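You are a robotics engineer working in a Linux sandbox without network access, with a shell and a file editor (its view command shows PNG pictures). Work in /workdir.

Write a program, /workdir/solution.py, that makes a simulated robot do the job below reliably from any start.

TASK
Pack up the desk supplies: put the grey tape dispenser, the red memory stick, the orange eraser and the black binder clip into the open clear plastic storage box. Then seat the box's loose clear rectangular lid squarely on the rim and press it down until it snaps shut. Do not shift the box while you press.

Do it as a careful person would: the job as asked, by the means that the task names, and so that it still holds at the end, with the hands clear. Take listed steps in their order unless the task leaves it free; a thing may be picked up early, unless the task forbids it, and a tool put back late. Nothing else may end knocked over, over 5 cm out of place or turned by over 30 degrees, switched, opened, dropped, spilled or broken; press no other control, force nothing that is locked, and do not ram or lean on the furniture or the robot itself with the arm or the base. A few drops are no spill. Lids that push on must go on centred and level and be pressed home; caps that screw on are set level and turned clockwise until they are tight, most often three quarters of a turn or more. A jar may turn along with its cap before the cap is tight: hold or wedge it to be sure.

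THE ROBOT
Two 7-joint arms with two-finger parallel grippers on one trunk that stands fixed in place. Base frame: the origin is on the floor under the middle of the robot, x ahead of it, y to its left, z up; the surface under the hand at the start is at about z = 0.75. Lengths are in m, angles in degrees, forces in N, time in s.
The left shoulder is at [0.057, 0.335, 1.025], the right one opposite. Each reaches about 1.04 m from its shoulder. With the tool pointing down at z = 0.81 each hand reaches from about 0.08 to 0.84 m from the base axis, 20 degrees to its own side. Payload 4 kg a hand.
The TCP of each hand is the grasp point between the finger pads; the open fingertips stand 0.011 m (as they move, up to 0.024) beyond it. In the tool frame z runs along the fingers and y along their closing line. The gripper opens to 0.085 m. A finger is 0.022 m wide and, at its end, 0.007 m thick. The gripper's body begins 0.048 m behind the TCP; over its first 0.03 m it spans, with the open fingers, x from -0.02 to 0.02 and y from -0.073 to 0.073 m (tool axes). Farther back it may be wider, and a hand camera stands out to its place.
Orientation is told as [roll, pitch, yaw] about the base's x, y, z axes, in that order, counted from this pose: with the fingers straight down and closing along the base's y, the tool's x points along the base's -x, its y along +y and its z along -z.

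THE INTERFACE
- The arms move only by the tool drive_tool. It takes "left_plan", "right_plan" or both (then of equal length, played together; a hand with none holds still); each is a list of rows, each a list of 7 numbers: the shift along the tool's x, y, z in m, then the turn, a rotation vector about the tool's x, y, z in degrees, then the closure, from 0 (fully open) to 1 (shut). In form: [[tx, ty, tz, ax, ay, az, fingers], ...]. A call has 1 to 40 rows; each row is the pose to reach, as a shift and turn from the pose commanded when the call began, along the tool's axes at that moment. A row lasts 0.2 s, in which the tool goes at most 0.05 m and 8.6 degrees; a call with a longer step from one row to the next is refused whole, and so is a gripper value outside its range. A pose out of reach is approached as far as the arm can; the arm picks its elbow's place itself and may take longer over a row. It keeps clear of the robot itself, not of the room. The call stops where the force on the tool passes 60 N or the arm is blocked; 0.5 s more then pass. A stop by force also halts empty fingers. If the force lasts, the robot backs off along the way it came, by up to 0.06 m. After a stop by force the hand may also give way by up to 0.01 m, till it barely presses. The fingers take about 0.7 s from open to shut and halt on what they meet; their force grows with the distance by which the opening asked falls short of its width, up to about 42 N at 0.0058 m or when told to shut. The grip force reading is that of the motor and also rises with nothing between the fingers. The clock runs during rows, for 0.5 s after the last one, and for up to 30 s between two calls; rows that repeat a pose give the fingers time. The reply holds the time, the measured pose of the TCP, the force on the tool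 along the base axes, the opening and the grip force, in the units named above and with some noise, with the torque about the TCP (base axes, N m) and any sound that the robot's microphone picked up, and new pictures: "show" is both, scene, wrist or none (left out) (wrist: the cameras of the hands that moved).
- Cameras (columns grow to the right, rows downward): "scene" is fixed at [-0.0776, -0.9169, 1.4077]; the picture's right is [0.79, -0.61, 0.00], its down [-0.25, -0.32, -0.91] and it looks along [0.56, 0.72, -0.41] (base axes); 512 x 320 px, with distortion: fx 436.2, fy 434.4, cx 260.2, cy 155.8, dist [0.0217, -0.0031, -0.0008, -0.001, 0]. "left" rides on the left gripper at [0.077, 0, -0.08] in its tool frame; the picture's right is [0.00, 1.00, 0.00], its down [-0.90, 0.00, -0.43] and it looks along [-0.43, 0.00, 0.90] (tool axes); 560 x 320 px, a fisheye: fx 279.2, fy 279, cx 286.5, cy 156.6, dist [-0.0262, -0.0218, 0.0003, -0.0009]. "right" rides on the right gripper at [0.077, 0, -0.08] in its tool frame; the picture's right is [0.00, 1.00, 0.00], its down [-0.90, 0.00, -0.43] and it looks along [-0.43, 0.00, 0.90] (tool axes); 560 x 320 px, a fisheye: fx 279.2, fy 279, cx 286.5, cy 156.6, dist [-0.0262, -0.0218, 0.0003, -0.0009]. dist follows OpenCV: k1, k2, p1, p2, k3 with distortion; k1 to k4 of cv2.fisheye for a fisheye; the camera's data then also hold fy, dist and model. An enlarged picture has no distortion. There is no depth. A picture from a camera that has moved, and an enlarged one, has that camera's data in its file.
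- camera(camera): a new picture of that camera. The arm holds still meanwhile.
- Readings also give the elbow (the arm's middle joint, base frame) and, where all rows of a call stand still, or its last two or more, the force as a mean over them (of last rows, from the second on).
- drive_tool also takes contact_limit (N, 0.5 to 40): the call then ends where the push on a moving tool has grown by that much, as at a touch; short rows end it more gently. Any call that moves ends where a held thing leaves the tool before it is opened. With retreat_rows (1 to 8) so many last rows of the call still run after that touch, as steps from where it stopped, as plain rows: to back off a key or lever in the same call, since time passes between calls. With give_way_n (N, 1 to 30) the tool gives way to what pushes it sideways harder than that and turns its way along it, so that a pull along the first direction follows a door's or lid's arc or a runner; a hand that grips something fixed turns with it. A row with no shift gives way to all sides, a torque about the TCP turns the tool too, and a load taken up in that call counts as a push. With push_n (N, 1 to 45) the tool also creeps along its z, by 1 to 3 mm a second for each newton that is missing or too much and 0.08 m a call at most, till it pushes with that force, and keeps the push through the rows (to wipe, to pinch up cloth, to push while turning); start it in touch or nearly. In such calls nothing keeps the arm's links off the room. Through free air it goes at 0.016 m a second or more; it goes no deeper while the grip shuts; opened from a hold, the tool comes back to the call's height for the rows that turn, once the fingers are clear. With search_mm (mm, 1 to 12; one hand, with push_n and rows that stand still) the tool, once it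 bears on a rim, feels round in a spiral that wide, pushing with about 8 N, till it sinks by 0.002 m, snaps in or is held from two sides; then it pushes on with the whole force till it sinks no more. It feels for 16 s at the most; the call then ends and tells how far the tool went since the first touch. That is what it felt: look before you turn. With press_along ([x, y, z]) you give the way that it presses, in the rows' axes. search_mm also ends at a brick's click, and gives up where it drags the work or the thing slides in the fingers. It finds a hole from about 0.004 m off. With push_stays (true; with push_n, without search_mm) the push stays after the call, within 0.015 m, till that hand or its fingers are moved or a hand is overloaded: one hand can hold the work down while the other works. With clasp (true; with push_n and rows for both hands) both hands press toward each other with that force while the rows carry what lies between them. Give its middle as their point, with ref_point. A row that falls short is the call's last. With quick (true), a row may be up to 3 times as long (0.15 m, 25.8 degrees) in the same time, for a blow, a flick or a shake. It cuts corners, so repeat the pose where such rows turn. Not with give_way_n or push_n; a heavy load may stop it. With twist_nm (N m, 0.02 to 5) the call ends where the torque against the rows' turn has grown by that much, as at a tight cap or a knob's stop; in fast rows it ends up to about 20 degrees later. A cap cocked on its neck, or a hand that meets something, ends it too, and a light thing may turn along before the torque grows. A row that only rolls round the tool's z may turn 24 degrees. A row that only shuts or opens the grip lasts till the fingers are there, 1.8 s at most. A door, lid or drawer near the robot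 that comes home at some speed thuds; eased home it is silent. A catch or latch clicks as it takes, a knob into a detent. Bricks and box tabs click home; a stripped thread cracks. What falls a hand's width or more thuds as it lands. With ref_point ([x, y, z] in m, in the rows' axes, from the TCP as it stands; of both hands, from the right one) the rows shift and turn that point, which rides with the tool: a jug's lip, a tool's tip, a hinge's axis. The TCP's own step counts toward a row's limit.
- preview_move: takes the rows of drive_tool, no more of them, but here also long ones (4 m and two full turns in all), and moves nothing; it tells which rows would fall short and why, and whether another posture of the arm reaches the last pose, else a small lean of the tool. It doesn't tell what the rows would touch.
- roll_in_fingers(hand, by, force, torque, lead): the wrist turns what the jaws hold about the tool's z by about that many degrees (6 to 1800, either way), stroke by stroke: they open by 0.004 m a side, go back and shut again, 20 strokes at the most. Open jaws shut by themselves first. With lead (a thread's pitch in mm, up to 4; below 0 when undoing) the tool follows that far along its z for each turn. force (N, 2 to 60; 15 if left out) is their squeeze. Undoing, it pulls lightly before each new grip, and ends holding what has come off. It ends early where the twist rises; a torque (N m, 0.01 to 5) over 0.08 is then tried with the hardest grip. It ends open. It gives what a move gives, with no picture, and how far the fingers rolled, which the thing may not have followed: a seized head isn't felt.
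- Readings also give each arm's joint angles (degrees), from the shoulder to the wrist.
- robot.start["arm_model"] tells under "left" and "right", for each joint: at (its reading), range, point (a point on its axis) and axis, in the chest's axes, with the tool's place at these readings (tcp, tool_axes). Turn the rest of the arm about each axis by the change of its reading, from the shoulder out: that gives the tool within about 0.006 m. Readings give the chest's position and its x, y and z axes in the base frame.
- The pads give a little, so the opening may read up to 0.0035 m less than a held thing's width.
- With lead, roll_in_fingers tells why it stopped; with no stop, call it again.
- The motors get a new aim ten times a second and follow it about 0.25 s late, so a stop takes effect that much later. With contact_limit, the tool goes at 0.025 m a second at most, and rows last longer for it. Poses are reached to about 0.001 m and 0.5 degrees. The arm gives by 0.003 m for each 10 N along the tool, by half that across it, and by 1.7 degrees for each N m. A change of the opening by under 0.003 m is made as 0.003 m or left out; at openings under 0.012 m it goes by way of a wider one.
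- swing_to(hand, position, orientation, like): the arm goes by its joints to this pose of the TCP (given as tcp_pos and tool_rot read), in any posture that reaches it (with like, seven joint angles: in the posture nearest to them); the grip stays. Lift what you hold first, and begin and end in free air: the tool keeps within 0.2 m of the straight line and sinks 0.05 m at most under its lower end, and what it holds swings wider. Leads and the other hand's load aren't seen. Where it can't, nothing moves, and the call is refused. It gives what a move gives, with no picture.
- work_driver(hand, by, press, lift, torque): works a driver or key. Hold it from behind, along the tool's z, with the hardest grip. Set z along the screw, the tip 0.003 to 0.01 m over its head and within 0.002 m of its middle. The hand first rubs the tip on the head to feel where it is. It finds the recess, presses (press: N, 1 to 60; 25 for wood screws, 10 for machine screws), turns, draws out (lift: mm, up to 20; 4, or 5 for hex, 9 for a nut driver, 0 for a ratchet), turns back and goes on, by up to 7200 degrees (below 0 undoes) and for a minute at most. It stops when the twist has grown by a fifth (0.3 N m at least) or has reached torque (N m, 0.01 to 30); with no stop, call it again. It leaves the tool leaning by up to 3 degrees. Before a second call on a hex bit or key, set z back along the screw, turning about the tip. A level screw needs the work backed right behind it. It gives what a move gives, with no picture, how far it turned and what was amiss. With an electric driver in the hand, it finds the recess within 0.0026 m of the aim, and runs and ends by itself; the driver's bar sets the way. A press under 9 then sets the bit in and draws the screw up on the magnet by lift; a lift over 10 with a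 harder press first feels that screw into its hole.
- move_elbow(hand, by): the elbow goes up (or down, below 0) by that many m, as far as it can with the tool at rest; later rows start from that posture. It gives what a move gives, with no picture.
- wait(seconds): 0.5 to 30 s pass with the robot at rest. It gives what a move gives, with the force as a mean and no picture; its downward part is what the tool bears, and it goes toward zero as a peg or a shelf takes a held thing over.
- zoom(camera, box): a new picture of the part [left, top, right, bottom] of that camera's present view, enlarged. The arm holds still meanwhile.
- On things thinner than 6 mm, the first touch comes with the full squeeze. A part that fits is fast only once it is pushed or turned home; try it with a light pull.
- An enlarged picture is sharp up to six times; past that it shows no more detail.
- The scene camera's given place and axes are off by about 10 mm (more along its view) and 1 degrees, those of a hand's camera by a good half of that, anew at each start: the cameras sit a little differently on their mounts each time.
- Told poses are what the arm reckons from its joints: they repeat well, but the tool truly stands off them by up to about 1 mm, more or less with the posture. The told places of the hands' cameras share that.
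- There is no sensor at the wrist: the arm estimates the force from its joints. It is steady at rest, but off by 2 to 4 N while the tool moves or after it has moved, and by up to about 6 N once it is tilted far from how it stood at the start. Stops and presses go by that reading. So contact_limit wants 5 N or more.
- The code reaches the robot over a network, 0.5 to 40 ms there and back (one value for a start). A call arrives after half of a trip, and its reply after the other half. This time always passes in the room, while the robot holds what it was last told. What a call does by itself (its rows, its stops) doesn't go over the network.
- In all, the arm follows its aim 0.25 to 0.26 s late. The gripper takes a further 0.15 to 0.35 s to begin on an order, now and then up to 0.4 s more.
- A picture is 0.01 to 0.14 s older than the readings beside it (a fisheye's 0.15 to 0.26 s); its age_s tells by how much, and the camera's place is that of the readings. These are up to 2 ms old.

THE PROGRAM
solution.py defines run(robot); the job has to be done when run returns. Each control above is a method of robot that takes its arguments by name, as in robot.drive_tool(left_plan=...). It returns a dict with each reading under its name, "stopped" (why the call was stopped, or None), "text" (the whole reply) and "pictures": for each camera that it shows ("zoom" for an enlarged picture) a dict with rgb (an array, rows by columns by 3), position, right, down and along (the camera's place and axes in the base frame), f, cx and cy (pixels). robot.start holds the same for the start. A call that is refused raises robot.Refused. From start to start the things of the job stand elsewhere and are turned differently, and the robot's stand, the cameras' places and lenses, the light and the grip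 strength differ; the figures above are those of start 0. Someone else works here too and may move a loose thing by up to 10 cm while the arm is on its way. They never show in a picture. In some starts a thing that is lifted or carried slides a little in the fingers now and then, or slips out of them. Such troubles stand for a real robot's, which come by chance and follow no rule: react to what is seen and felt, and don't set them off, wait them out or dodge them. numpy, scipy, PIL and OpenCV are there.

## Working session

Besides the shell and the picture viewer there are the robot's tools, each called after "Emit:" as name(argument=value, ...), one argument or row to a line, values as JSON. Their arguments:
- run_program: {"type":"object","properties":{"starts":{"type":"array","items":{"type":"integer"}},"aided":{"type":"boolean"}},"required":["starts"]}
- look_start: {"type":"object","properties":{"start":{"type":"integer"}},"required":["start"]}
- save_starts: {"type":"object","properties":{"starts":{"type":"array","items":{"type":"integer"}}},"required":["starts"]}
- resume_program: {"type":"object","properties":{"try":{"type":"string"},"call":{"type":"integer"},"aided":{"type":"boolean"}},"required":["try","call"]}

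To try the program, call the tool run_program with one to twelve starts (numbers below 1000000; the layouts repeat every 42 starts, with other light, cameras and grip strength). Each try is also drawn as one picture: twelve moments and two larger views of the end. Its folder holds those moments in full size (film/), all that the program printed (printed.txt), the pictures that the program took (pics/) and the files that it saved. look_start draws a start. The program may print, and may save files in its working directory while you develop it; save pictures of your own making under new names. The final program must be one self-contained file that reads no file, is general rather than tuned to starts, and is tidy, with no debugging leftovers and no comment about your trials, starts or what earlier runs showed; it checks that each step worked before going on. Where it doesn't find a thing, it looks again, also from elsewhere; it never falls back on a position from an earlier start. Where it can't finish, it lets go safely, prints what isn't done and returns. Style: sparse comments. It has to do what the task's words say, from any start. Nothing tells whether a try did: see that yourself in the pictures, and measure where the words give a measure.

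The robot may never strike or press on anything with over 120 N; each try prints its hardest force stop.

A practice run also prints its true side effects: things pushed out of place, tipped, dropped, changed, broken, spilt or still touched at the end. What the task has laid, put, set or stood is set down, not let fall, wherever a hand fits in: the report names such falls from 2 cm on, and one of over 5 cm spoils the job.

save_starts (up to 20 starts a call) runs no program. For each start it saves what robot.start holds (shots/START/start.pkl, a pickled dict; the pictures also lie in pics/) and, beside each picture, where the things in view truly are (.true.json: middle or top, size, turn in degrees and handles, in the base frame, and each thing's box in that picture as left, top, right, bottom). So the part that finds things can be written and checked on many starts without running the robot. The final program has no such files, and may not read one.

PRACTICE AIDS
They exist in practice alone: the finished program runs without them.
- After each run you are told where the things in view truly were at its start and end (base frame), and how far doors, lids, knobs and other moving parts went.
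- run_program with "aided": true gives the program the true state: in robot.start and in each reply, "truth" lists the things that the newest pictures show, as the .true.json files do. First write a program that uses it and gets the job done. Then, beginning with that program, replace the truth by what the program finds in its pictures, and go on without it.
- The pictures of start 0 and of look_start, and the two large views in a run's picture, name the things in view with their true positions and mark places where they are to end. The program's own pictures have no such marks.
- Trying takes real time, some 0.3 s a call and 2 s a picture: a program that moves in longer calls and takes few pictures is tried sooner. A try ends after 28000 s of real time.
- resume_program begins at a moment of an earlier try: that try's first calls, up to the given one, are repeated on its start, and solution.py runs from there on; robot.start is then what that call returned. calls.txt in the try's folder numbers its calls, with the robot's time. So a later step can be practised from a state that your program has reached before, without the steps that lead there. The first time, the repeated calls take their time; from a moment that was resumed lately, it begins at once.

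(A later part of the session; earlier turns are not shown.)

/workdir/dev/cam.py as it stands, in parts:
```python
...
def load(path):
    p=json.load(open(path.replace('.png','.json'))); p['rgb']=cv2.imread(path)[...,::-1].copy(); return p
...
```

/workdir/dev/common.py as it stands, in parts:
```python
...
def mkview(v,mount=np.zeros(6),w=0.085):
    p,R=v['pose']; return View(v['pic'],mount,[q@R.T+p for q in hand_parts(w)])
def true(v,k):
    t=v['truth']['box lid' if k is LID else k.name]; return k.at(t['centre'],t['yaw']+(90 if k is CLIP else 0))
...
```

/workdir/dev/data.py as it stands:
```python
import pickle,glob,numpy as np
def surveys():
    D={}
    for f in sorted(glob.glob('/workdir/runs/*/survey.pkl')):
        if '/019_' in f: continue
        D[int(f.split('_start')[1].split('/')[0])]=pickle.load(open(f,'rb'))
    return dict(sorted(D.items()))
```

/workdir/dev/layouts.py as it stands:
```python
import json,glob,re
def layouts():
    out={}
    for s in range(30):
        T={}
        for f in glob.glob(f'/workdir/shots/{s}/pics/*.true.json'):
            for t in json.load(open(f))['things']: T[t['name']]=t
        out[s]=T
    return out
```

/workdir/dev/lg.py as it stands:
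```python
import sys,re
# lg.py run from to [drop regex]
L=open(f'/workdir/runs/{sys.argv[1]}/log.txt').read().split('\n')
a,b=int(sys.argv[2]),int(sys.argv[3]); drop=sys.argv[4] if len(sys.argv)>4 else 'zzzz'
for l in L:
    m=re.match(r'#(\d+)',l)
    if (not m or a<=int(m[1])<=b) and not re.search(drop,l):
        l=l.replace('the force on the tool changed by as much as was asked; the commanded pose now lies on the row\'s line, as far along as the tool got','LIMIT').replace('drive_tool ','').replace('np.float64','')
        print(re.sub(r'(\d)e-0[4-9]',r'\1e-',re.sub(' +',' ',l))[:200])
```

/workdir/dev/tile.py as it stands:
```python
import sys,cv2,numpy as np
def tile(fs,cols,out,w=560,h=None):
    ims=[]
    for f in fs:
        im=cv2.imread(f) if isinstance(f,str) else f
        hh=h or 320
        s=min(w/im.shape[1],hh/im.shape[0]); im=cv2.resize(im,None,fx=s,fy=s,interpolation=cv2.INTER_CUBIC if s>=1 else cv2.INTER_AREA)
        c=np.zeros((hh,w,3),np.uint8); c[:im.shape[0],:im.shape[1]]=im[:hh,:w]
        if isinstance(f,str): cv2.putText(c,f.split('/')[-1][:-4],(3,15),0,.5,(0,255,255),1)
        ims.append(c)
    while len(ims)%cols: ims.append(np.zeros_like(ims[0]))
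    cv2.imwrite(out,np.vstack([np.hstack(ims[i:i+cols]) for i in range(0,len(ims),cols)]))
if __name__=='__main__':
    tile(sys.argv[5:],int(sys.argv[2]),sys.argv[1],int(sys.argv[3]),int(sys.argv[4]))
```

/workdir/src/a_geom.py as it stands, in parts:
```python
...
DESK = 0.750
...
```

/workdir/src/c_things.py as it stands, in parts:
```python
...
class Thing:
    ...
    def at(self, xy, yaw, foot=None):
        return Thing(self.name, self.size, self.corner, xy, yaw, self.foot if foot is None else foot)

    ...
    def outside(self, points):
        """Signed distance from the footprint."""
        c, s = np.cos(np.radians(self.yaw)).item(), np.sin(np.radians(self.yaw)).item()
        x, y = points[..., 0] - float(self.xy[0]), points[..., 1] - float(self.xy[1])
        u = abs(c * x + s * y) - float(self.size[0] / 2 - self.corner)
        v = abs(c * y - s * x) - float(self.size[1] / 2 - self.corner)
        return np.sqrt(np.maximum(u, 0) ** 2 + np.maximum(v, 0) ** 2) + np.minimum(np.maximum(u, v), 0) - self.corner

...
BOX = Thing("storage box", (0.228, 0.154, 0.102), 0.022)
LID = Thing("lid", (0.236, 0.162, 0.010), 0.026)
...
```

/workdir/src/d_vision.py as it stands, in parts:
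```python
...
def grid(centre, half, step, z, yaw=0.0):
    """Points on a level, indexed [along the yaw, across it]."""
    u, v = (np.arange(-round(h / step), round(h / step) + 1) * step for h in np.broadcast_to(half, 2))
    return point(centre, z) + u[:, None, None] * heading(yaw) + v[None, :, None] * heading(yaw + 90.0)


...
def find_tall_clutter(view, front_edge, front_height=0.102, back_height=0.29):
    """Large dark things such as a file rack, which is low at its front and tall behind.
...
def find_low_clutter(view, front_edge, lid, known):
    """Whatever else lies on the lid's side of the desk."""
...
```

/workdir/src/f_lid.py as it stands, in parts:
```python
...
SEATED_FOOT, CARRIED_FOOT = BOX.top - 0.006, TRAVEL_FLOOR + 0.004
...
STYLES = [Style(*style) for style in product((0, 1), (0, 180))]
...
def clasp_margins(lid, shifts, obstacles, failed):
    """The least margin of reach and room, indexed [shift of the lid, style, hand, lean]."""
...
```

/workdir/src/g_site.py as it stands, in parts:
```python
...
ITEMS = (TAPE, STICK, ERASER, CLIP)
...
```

Emit:
run_program(
  starts=[30,32,41],
  aided=true,
)

```text
start 30: the program ran to its end; ended at 388 s after 182 calls; force stops 0; side effects: none; picture: runs/042_start30/film.png
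truly, at the start (base frame, m): tape dispenser middle [0.676, -0.45, 0.786], turned 118.0 degrees; storage box middle [0.669, -0.179, 0.801], turned 5.0 degrees; memory stick middle [0.615, 0.058, 0.755], turned -177.0 degrees; eraser middle [0.512, -0.415, 0.756], turned 114.0 degrees; binder clip middle [0.594, 0.227, 0.758], turned -99.0 degrees
truly, at the end (base frame, m): tape dispenser middle [0.646, -0.218, 0.79], turned -175.0 degrees; storage box middle [0.669, -0.179, 0.801], turned 6.0 degrees; memory stick middle [0.739, -0.148, 0.759], turned -78.0 degrees; eraser middle [0.68, -0.15, 0.76], turned 96.0 degrees; binder clip middle [0.645, -0.15, 0.762], turned 6.0 degrees; box lid middle [0.669, -0.179, 0.851], turned 6.0 degrees
truly, parts that move: stapler arm turns from -22 (shut) to 0 (open) degrees: -22 at the start, -22 to -22 on the way, -22 at the end; clip box lid turns from 0 (shut) to 150 (open) degrees: -0 at the start, -0 to -0 on the way, -0 at the end; clear report folder cover flap turns from 0 (shut) to 180 (open) degrees: -0 at the start, -0 to -0 on the way, -0 at the end; display book cover flap turns from 0 (shut) to 180 (open) degrees: -0 at the start, -0 to -0 on the way, -0 at the end; left cable flap turns from 0 (shut) to 100 (open) degrees: -0 at the start, -0 to -0 on the way, -0 at the end
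The box is packed and shut.
calls 182 pics 49 cpu 26

start 32: the program ran to its end; ended at 448 s after 203 calls; force stops 0; side effects: none; picture: runs/042_start32/film.png
truly, at the start (base frame, m): tape dispenser middle [0.729, -0.435, 0.786], turned 35.0 degrees; storage box middle [0.676, -0.025, 0.801], turned 81.0 degrees; memory stick middle [0.579, 0.19, 0.755], turned -171.0 degrees; eraser middle [0.591, -0.219, 0.756], turned -27.0 degrees; binder clip middle [0.584, 0.27, 0.758], turned 114.0 degrees
truly, at the end (base frame, m): tape dispenser middle [0.615, -0.08, 0.79], turned 71.0 degrees; storage box middle [0.657, -0.071, 0.801], turned 69.0 degrees; memory stick middle [0.711, -0.025, 0.759], turned -108.0 degrees; eraser middle [0.69, -0.116, 0.76], turned 70.0 degrees; binder clip middle [0.685, -0.096, 0.771], turned 77.0 degrees
truly, parts that move: stapler arm turns from -22 (shut) to 0 (open) degrees: -22 at the start, -22 to -22 on the way, -22 at the end; clip box lid turns from 0 (shut) to 150 (open) degrees: -0 at the start, -0 to -0 on the way, -0 at the end; clear report folder cover flap turns from 0 (shut) to 180 (open) degrees: -0 at the start, -0 to -0 on the way, -0 at the end; display book cover flap turns from 0 (shut) to 180 (open) degrees: -0 at the start, -0 to -0 on the way, -0 at the end
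The box is packed and shut.
calls 203 pics 44 cpu 27

start 41: the program ran to its end; ended at 326 s after 147 calls; force stops 0; side effects: none; picture: runs/042_start41/film.png
truly, at the start (base frame, m): tape dispenser middle [0.664, -0.358, 0.786], turned 172.0 degrees; storage box middle [0.84, -0.111, 0.801], turned -138.0 degrees; memory stick middle [0.677, 0.106, 0.755], turned 163.0 degrees; eraser middle [0.614, -0.102, 0.756], turned 112.0 degrees; binder clip middle [0.718, 0.213, 0.758], turned 105.0 degrees
truly, at the end (base frame, m): tape dispenser middle [0.797, -0.1, 0.79], turned -140.0 degrees; storage box middle [0.837, -0.109, 0.801], turned -139.0 degrees; memory stick middle [0.86, -0.129, 0.759], turned 136.0 degrees; eraser middle [0.915, -0.077, 0.76], turned -41.0 degrees; binder clip middle [0.842, -0.155, 0.762], turned 50.0 degrees
truly, parts that move: stapler arm turns from -22 (shut) to 0 (open) degrees: -22 at the start, -22 to -22 on the way, -22 at the end; clip box lid turns from 0 (shut) to 150 (open) degrees: -0 at the start, -0 to -0 on the way, -0 at the end; clear report folder cover flap turns from 0 (shut) to 180 (open) degrees: -0 at the start, -0 to -0 on the way, -0 at the end
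Stopped: the lid can't be brought onto the box
Not done: close the box
calls 147 pics 40 cpu 26
```

```bash
cd /workdir; python dev/odd.py 042 170; grep -n -B6 -A6 "TRUE storage box" runs/042_start32/log.txt | cut -c1-170 | head -50; tail -12 runs/042_start41/log.txt | cut -c1-200
```

```text
== 042_start30
#27 t53 survey 0
  last lid: t0 FINAL box lid [0.669, -0.179, 0.851] 6.0 0 [0.846, 0.856]
== 042_start32
#34 t70 gripped 0.0000 0.0580 <tape d 0.729,-0.436,35 err 22.0,-95.4,-2.0>
#181 t398 square up [2.84 4.94 2.84 -0.164] [-0.936 0.353 0]
#198 t436 square up [-0.064 -0.064 -0.064 -0.064] [0 0 0]
  last lid: FINAL box lid [0.658, -0.071, 0.851] -111.0 0 [0.846, 0.856]
== 042_start41
#103 t226 SAYS stopped in row 4 (right hand): the held thing left the tool; the commanded pose is now the measured one (r [0.615 -0.108 0.848] [0.2 -3 0.4])
  last lid: 99 t0 FINAL box lid [0.87, 0.17, 0.755] -90.0 0 [0.75, 0.76]
81-#135 t294 outline right <storag 0.678,-0.026,81 err 1.1,-1.1,0.3> 0.8962
82-#138 t301 outline left <lid 0.870,0.112,90 err 0.7,2.1,0.3> 0.8818
83-#138 t301 lid plan 0.0139 ([0.868 0] 90.27 0.7500 None)
84-#140 t303 moved? <lid 0.868,0.112,90 err -1.0,1.9,0.1> 0.5364 0.5545 0.0020
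85-#142 t310 touch [0.00111 -0.00054 -0.00121] [-1.8 1.6 2.9]
86-#144 t311    TRUE tape dispenser [0.615, -0.079, 0.79] 71 tilt 0 [0.754, 0.826]
87:#144 t311    TRUE storage box [0.657, -0.07, 0.801] 70 tilt 0 [0.75, 0.852]
88-#144 t311    TRUE memory stick [0.711, -0.024, 0.759] -108 tilt 0 [0.754, 0.765]
89-#144 t311    TRUE eraser [0.69, -0.115, 0.76] 71 tilt 0 [0.754, 0.766]
90-#144 t311    TRUE binder clip [0.685, -0.095, 0.771] 77 tilt 6 [0.76, 0.782]
91-#144 t311    TRUE box lid [0.867, -0.001, 0.755] -90 tilt 0 [0.75, 0.76]
92-#150 t323 outline right <storag 0.658,-0.072,69 err 1.1,-0.9,0.3> 0.8962
93-#152 t325 outline right <lid 0.866,-0.001,90 err -0.6,-0.2,0.0> 0.8909
#136 t302 put 0.0017 0.0320 [-1.8 -3.8 3.6] <binder 0.845,-0.155,140 err 1.0,0.3,-0.1>
#137 t302    TRUE binder clip [0.845, -0.155, 0.762] 50 tilt 0 [0.754, 0.771]
#138 t303    TRUE tape dispenser [0.797, -0.1, 0.79] -140 tilt 0 [0.754, 0.826]
#138 t303    TRUE storage box [0.837, -0.109, 0.801] -139 tilt 0 [0.75, 0.852]
#138 t303    TRUE binder clip [0.842, -0.155, 0.762] 50 tilt 0 [0.754, 0.771]
#141 t313 close look binder clip <binder 0.841,-0.154,141 err -1.1,1.0,0.9> 0.0245
#141 t313 follow box <storag 0.838,-0.109,41 err 0.8,-0.3,0.0> 0.5283
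#143 t315 outline right <storag 0.838,-0.109,41 err 0.8,-0.1,0.2> 0.8679
#146 t322 outline left <lid 0.871,0.171,90 err 0.8,0.7,0.0> 0.8273
#146 t322 lid plan -0.0600 None
#999 t0 FINAL box lid [0.87, 0.17, 0.755] -90.0 0 [0.75, 0.76]
#999 t0 FINAL storage box [0.837, -0.109, 0.801] -139.0 0 [0.75, 0.852]
```

View /workdir/runs/041_start30/film.png

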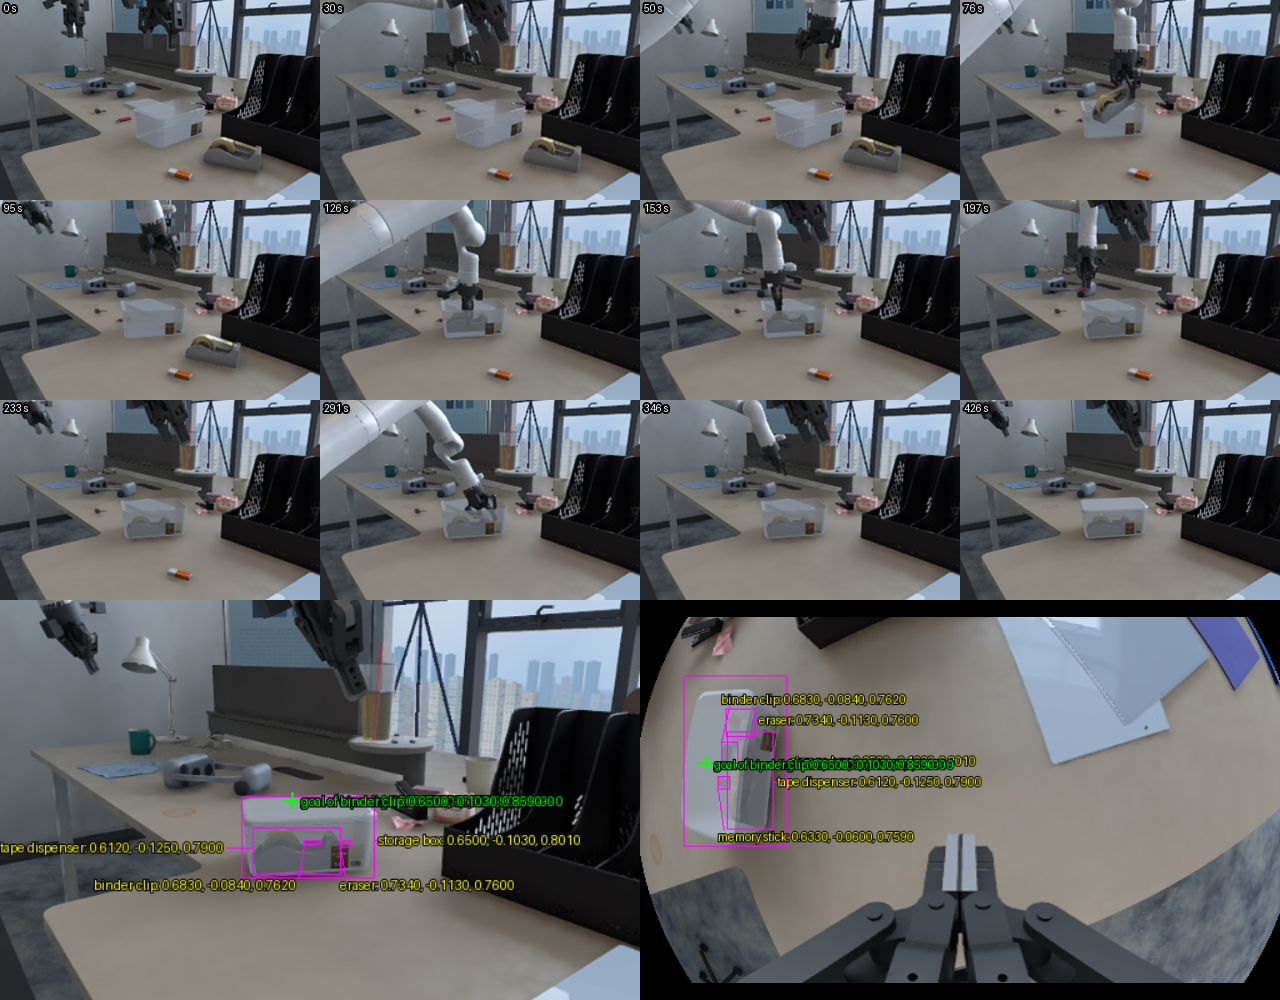

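```bash
cd /workdir; sed -n '27,48p' runs/041_start30/calls.txt | tr '\n' ';'; ls runs/041_start30/pics/*.png | sed -n '14,24p' | xargs -n1 basename | tr '\n' ' '; python dev/lg.py 042_start30 27 42 | cut -c1-190; python - <<'E'
from PIL import Image
import glob
a=Image.open('/workdir/runs/041_start30/film/03_76s.png'); print(a.size)
ps=sorted(glob.glob('/workdir/runs/041_start30/pics/*.png'))
sel=ps[15:19]; print(sel)
W=Image.new('RGB',(1120,640+a.size[1]))
W.paste(a,(0,0))
for i,p in enumerate(sel): W.paste(Image.open(p),(560*(i%2),a.size[1]+320*(i//2)))
W.save('/workdir/viz/p.png')
E
```

```text
27 53.2 s camera;28 58.4 s drive_tool;29 58.4 s camera;30 62.7 s drive_tool;31 62.7 s camera;32 64.1 s drive_tool;33 69.7 s drive_tool;34 71.5 s drive_tool;35 73.4 s drive_tool;36 76.4 s drive_tool;37 76.4 s camera;38 77.6 s drive_tool;39 78.3 s drive_tool;40 79.1 s drive_tool;41 82.0 s drive_tool;42 87.6 s drive_tool;43 89.9 s drive_tool;44 91.8 s drive_tool;45 95.1 s drive_tool;46 95.1 s camera;47 96.7 s drive_tool;48 96.7 s camera;032_right.png 034_right.png 037_right.png 039_right.png 048_right.png 060_right.png 062_right.png 064_right.png 067_right.png 069_right.png 077_right.png #27 t53 calibrated right <storag 0.669,-0.179,5 err -0.3,0.2,0.3> 0.8278 [0.549 0.476 -13.5 -0.487 0.631 0.238]
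#27 t53 survey 1 <tape d 0.671,-0.441,117 err -5.3,9.5,-1.0>
#27 t53 survey 1 <memory 0.614,0.057,-177 err -0.7,-0.9,-0.1>
#27 t53 survey 0
#27 t53 survey 2 <binder 0.597,0.221,-14 err 2.7,-5.7,-5.4>
#27 t53 front edge 0.4800
#29 t58 close look tape dispenser <tape d 0.676,-0.450,118 err -0.2,0.0,0.0> 0.0000
#29 t58 plan tape dispenser right 0 0.0168 0.0062 [0.8 0.47 0.11 0 0.02 -0.11 0 -180 0.39 0.07 0.75 -0.03]
#31 t62 pre-grasp <tape d 0.677,-0.451,118 err 0.9,-1.5,0.0> 0.0000
#34 t71 gripped 0.0581 0.0580 <tape d 0.676,-0.450,118 err -0.2,0.0,0.0>
#35 t71 TRUE tape dispenser [0.676, -0.45, 0.912] 118 tilt 0 [0.876, 0.948]
#36 t73 TRUE tape dispenser [0.644, -0.182, 0.912] -175 tilt 0 [0.876, 0.949]
#37 t76 moved? <storag 0.669,-0.179,5 err -0.3,0.2,0.3> 0.1132 0.0000 0.0000
#38 t76 TRUE tape dispenser [0.644, -0.182, 0.791] -174 tilt 0 [0.755, 0.828]
#38 t81 put 0.0009 0.0581 [-1.6 -0.6 -4.2] <tape d 0.644,-0.181,-175 err -0.2,1.2,-0.7>
#42 t86 close look tape dispenser <tape d 0.644,-0.180,-174 err -0.2,0.8,0.0> 0.0000
#42 t86 follow box <storag 0.668,-0.179,5 err -0.6,0.5,0.3> 0.6981
#42 t86 room <tape d 0.644,-0.180,-174 err -0.2,0.8,0.0> 0.0006 0.0376 right 0.0040 [0.67 1.38 0.28 0.03 0 -0.11 -0.24 -180 2.71 1.37 0.32 -0.03]

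(640, 400)
['/workdir/runs/041_start30/pics/037_right.png', '/workdir/runs/041_start30/pics/039_right.png', '/workdir/runs/041_start30/pics/048_right.png', '/workdir/runs/041_start30/pics/060_right.png']
```

View /workdir/viz/p.png

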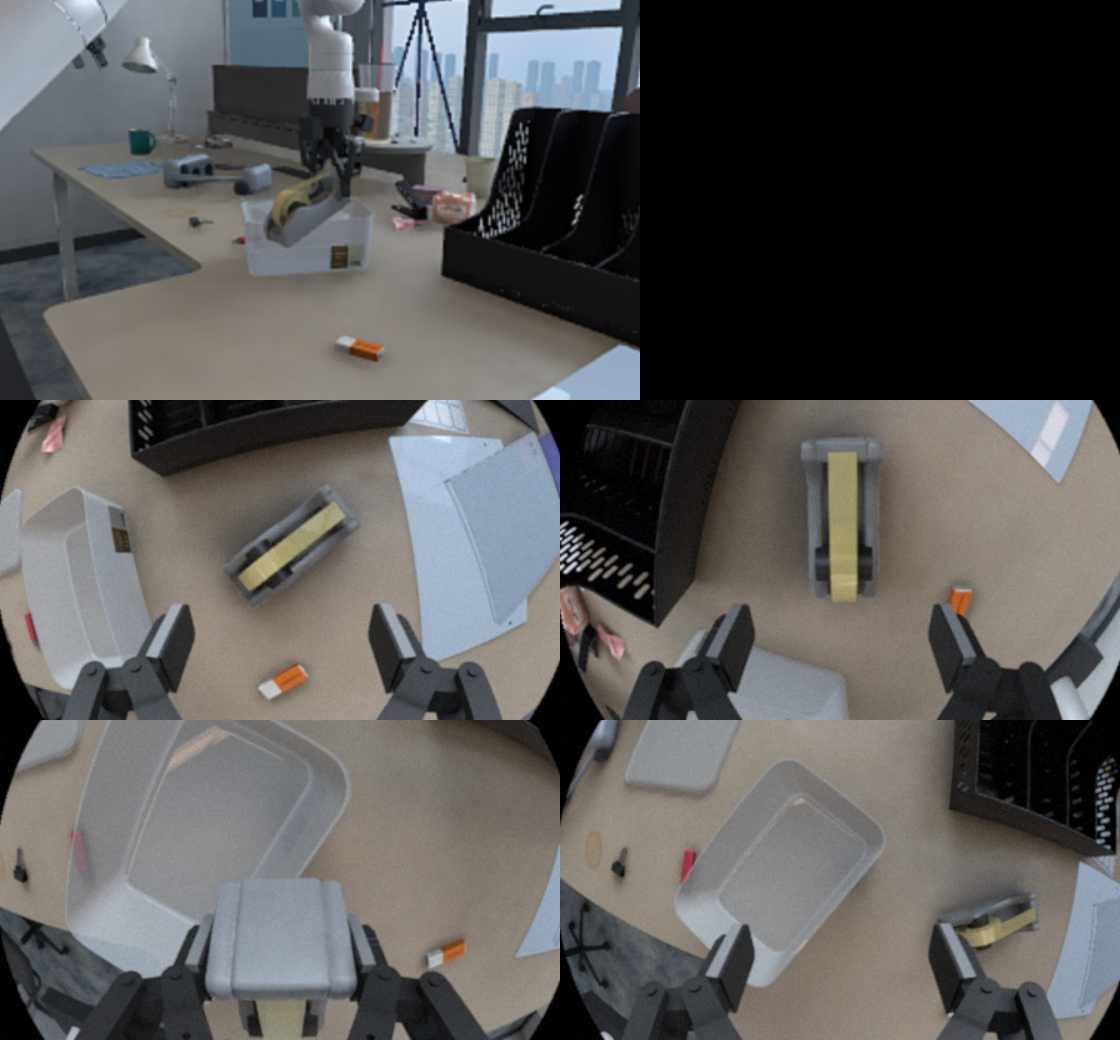

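```bash
cd /workdir; cat dev/common.py; cat dev/t_lid.py; cat dev/pics.py | head -30
```

```text
import sys,time,os; sys.path.insert(0,'/workdir/dev')
exec(''.join(open('/workdir/src/'+f).read() for f in sorted(os.listdir('/workdir/src')) if f.endswith('.py')))
def note(*a,**k): pass
from data import surveys
from tile import tile
def mkview(v,mount=np.zeros(6),w=0.085):
    p,R=v['pose']; return View(v['pic'],mount,[q@R.T+p for q in hand_parts(w)])
def true(v,k):
    t=v['truth']['box lid' if k is LID else k.name]; return k.at(t['centre'],t['yaw']+(90 if k is CLIP else 0))
def err(a,b): return np.round(np.append((a.xy-b.xy)*1000,wrap(a.yaw-b.yaw,180)),1)
import glob,pickle
def allpics(pattern='*'):
    "yields (label, record, mount)"
    for f in sorted(glob.glob(f'/workdir/runs/{pattern}/pics.pkl')):
        D=pickle.load(open(f,'rb'))
        if not D['mounts'] or not D['pics'] or not D['pics'][0]['truth']: continue
        for p in D['pics']: yield f"{f.split('/')[3]}#{p['n']}",p,D['mounts'][p['hand']]
def oldpics():
    M=pickle.load(open('/workdir/dev/mounts.pkl','rb'))
    for s,V in surveys().items():
        for i,v in enumerate(V): v['width']=0.085; yield f'old{s}#{i}',v,M[s,v['hand']]
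def pic(label):
    r,n=label.split('#')
    for l,p,m in (oldpics() if r.startswith('old') else allpics(r)):
        if l==label: return p,mkview(p,m,p['width'])
__name__='x'
exec(open('/workdir/dev/t_plan3.py').read())
best=[0]
def note(*a,**k):
    if a[0]=='lid plan': best[0]=a[1]
for s in eval(sys.argv[1]):
    T=L[s]; t0=time.time(); cl,dx,dy=clutter_of(s)
    box=BOX.at(T[BOX.name]['centre'],T[BOX.name]['yaw']); lid=LID.at((0.82+dx,0.22+dy),90)
    txt=f'{s:2d} {box.xy} {box.yaw%180:4.0f}:'
    for k in range(6):
        st=plan_lid(lid,box,cl,0.475+dx,[])
        if st is None: txt+=f' NONE'; break
        lid=st[0]; txt+=f' [{best[0]*1e3:.0f}]'
        txt+=f'drag{lid.xy.round(2)}' if st[1] is None else f'{"seat" if lid.foot>0.8 else lid.xy.round(2)} y{lid.yaw%180:.0f}{"X" if st[1][0][0] else ""}{"F" if st[1][0][1] else ""} {st[1][1]["left"]:.0f}/{st[1][1]["right"]:.0f}'
        if lid.foot>0.8: break
    print(txt,f'{time.time()-t0:.0f}s',flush=True)
import sys,pickle,cv2,numpy as np
sys.path.insert(0,'/workdir/dev'); from tile import tile
# usage: pics.py run out cols n1 n2 ...
D=pickle.load(open(f'/workdir/runs/{sys.argv[1]}/pics.pkl','rb'))
ims=[]
for p in D['pics']:
    if len(sys.argv)<4 or str(p['n']) in sys.argv[3:]:
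        im=np.array(p['pic']['rgb'])[...,::-1].copy(); cv2.putText(im,f"{p['n']} {p['hand']}",(5,18),0,.6,(0,255,255),1); ims.append(im)
c=int(sys.argv[2]); tile(ims,c,'/workdir/viz/p.png',*( (560,320) if c<=3 else (350,200)))
```

View /workdir/runs/042_start41/film/11_326s.png

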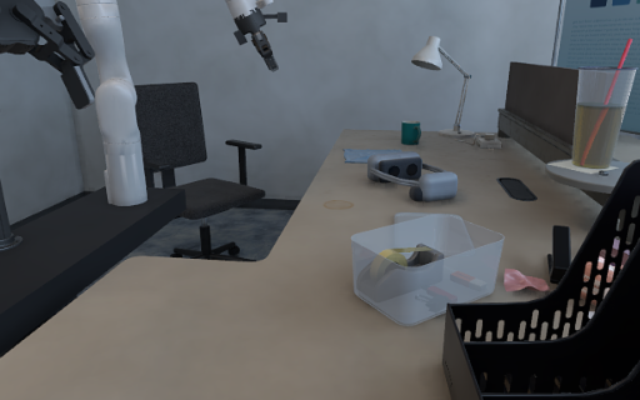

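```bash
cd /workdir; cat dev/t_plan3.py | head -40; cat > dev/scene.py <<'E'
exec(open('/workdir/dev/common.py').read())
def scene(run):
    "box, lid, clutter, front edge as the program saw them in a logged run"
    D=pickle.load(open(f'/workdir/runs/{run}/pics.pkl','rb')); P=D['pics']; fe=D['front_edge']
    V=[mkview(p,D['mounts'][p['hand']],p['width']) for p in P[:8]]
    T={}
    for p in P[:12]: T.update(p['truth'])
    v=dict(truth=T); box,lid=true(v,BOX),true(v,LID)
    cl=find_tall_clutter(V[7],fe); cl.append(find_low_clutter(V[1],fe,lid,[lid,box]+[true(v,k) for k in ITEMS if k.name in T]))
    return box,lid,cl,fe
E
cat > dev/t41.py <<'E'
exec(open('/workdir/dev/scene.py').read())
np.set_printoptions(linewidth=200,suppress=True)
box,lid,cl,fe=scene('042_start41'); print(box.xy,box.yaw,lid.xy,lid.yaw,fe)
seat=lid.at(box.xy,box.yaw,SEATED_FOOT); z=np.zeros((1,3))
for name,th,ob in (('seat',seat,cl),('seat free',seat,[]),('lid',lid,[box]+cl),('lid free',lid,[])):
    m=clasp_margins(th,z,ob,[])[0]; print(name)
    for s,mm in zip(STYLES,m):
        if mm.max()>-1: print(' ',tuple(s),'L',np.round(mm[0]*1e3).astype(int),'R',np.round(mm[1]*1e3).astype(int))
im=np.zeros(cl[0].distance.shape+(3,),np.uint8)
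for k,c in enumerate(cl): im[...,k]=255*(c.distance<0) if c.distance.shape==im.shape[:2] else 0
lev=grid((0.75,0.05),(0.4,0.6),0.002,DESK)
im=np.full(lev.shape[:2]+(3,),255,np.uint8)
for c,col in zip(cl+[box,lid],((128,128,128),(0,0,0),(0,0,255),(255,0,0),(0,200,0))): im[c.outside(lev)<0]=col
cv2.imwrite('/workdir/viz/p.png',im[::-1,::-1])
E
OMP_NUM_THREADS=1 python dev/t41.py
```

```text
exec(open('/workdir/dev/common.py').read())
from layouts import layouts
import types,json
L=layouts()
SH=json.load(open('/workdir/dev/shifts.json'))
def clutter_of(s):
    dx,dy=SH[str(s)]
    o=np.array([0.943+dx,-0.414+dy])
    return [Thing('rack',(0.265,0.33,0.102),0,o,4),Thing('rack2',(0.155,0.33,0.29),0,o+(0.055,0.004),4),Thing('h',(0.295,0.2,0.09),0.04,(0.795+dx,0.584+dy),-60)],dx,dy
if __name__=='__main__':
  for s in eval(sys.argv[1]):
    T=L[s]; t0=time.time()
    mk=lambda k:k.at(T[k.name]['centre'],T[k.name]['yaw']+(90 if k is CLIP else 0))
    cl,dx,dy=clutter_of(s)
    site=types.SimpleNamespace(box=mk(BOX),lid=LID.at((0.82+dx,0.22+dy),90),items={k.name:mk(k) for k in ITEMS},clutter=cl,front_edge=0.478+dx,reserved=None)
    site.in_box=lambda it:site.box.outside(it.centre)<0
    txt=f'{s:2d}'
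    for k in ITEMS:
        for n in range(3):
            t=choose_transfer(site,site.items[k.name]); site.items[k.name]=t.outcome
            if t.goal.walled: break
            txt+=f' R{t.hand[0]}{"E" if t.endwise else ""}({t.margin*1e3:.0f})'
        ov=min(t.outcome.outside(o.shell(0.005)@turn_z(o.yaw).T+o.centre).min() for o in others(site,k)) if k is TAPE else site.reserved.outside(t.outcome.shell()@turn_z(t.outcome.yaw).T+t.outcome.centre).min()
        txt+=f' {k.name[:3]} {t.hand[0]}{"E" if t.endwise else ""} m{t.margin*1e3:3.0f} t{np.hypot(*t.row[0,8:10]):2.0f} o{ov*1e3:3.0f} |'
    print(txt,f'{time.time()-t0:.0f}s',flush=True)
[ 0.84  -0.111] -138.0 [0.87 0.17] -90.0 0.54
seat
  (0, 0) L [-248 -233 -217 -202 -186 -171 -156 -140 -125 -110  -96  -82  -68  -55  -42] R [11 20 28 37 45 53 61 69 76 83 88 87 86 86 86]
  (0, 180) L [-248 -233 -217 -202 -186 -171 -156 -140 -125 -110  -96  -82  -68  -55  -42] R [ -1  -4  -8 -13 -18 -24 -30 -37 -44 -52 -60 -62 -58 -49 -41]
  (1, 0) L [-97 -91 -86 -80 -74 -69 -64 -59 -54 -50 -46 -42 -44 -47 -49] R [-160 -146 -131 -117 -102  -88  -73  -59  -45  -31  -18   -5    8    4   -8]
  (1, 180) L [-97 -91 -86 -80 -74 -69 -64 -59 -54 -50 -46 -42 -38 -35 -32] R [-160 -146 -131 -117 -102  -88  -73  -59  -45  -31  -18   -5    8   21   29]
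seat free
  (0, 0) L [-248 -233 -217 -202 -186 -171 -156 -140 -125 -110  -96  -82  -68  -55  -42] R [11 20 28 37 45 53 61 69 76 83 88 87 86 86 86]
  (0, 180) L [-248 -233 -217 -202 -186 -171 -156 -140 -125 -110  -96  -82  -68  -55  -42] R [ -1  -4  -8 -13 -18 -24 -30 -37 -44 -52 -60 -62 -58 -49 -41]
  (1, 0) L [-97 -91 -86 -80 -74 -69 -64 -59 -54 -50 -46 -42 -44 -47 -49] R [-160 -146 -131 -117 -102  -88  -73  -59  -45  -31  -18   -5    8    4   -8]
  (1, 180) L [-97 -91 -86 -80 -74 -69 -64 -59 -54 -50 -46 -42 -38 -35 -32] R [-160 -146 -131 -117 -102  -88  -73  -59  -45  -31  -18   -5    8   21   32]
lid
  (0, 0) L [-110  -93  -76  -59  -41  -24   -7   11   14   12   10   12    2  -11  -23] R [-186 -170 -154 -138 -123 -107  -91  -76  -60  -45  -30  -15   -5   -4   -4]
  (0, 180) L [-110  -93  -76  -59  -41  -24   -7   11   28   36   29   15    2  -11  -23] R [-186 -170 -154 -138 -123 -107  -91  -76  -60  -45  -30  -15  -22  -20  -18]
lid free
  (0, 0) L [-110  -93  -76  -59  -41  -24   -7   11   28   42   29   15    2  -11  -23] R [-186 -170 -154 -138 -123 -107  -91  -76  -60  -45  -30  -15   -1   13   26]
  (0, 180) L [-110  -93  -76  -59  -41  -24   -7   11   28   42   29   15    2  -11  -23] R [-186 -170 -154 -138 -123 -107  -91  -76  -60  -45  -30  -15   -1   13    2]
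```

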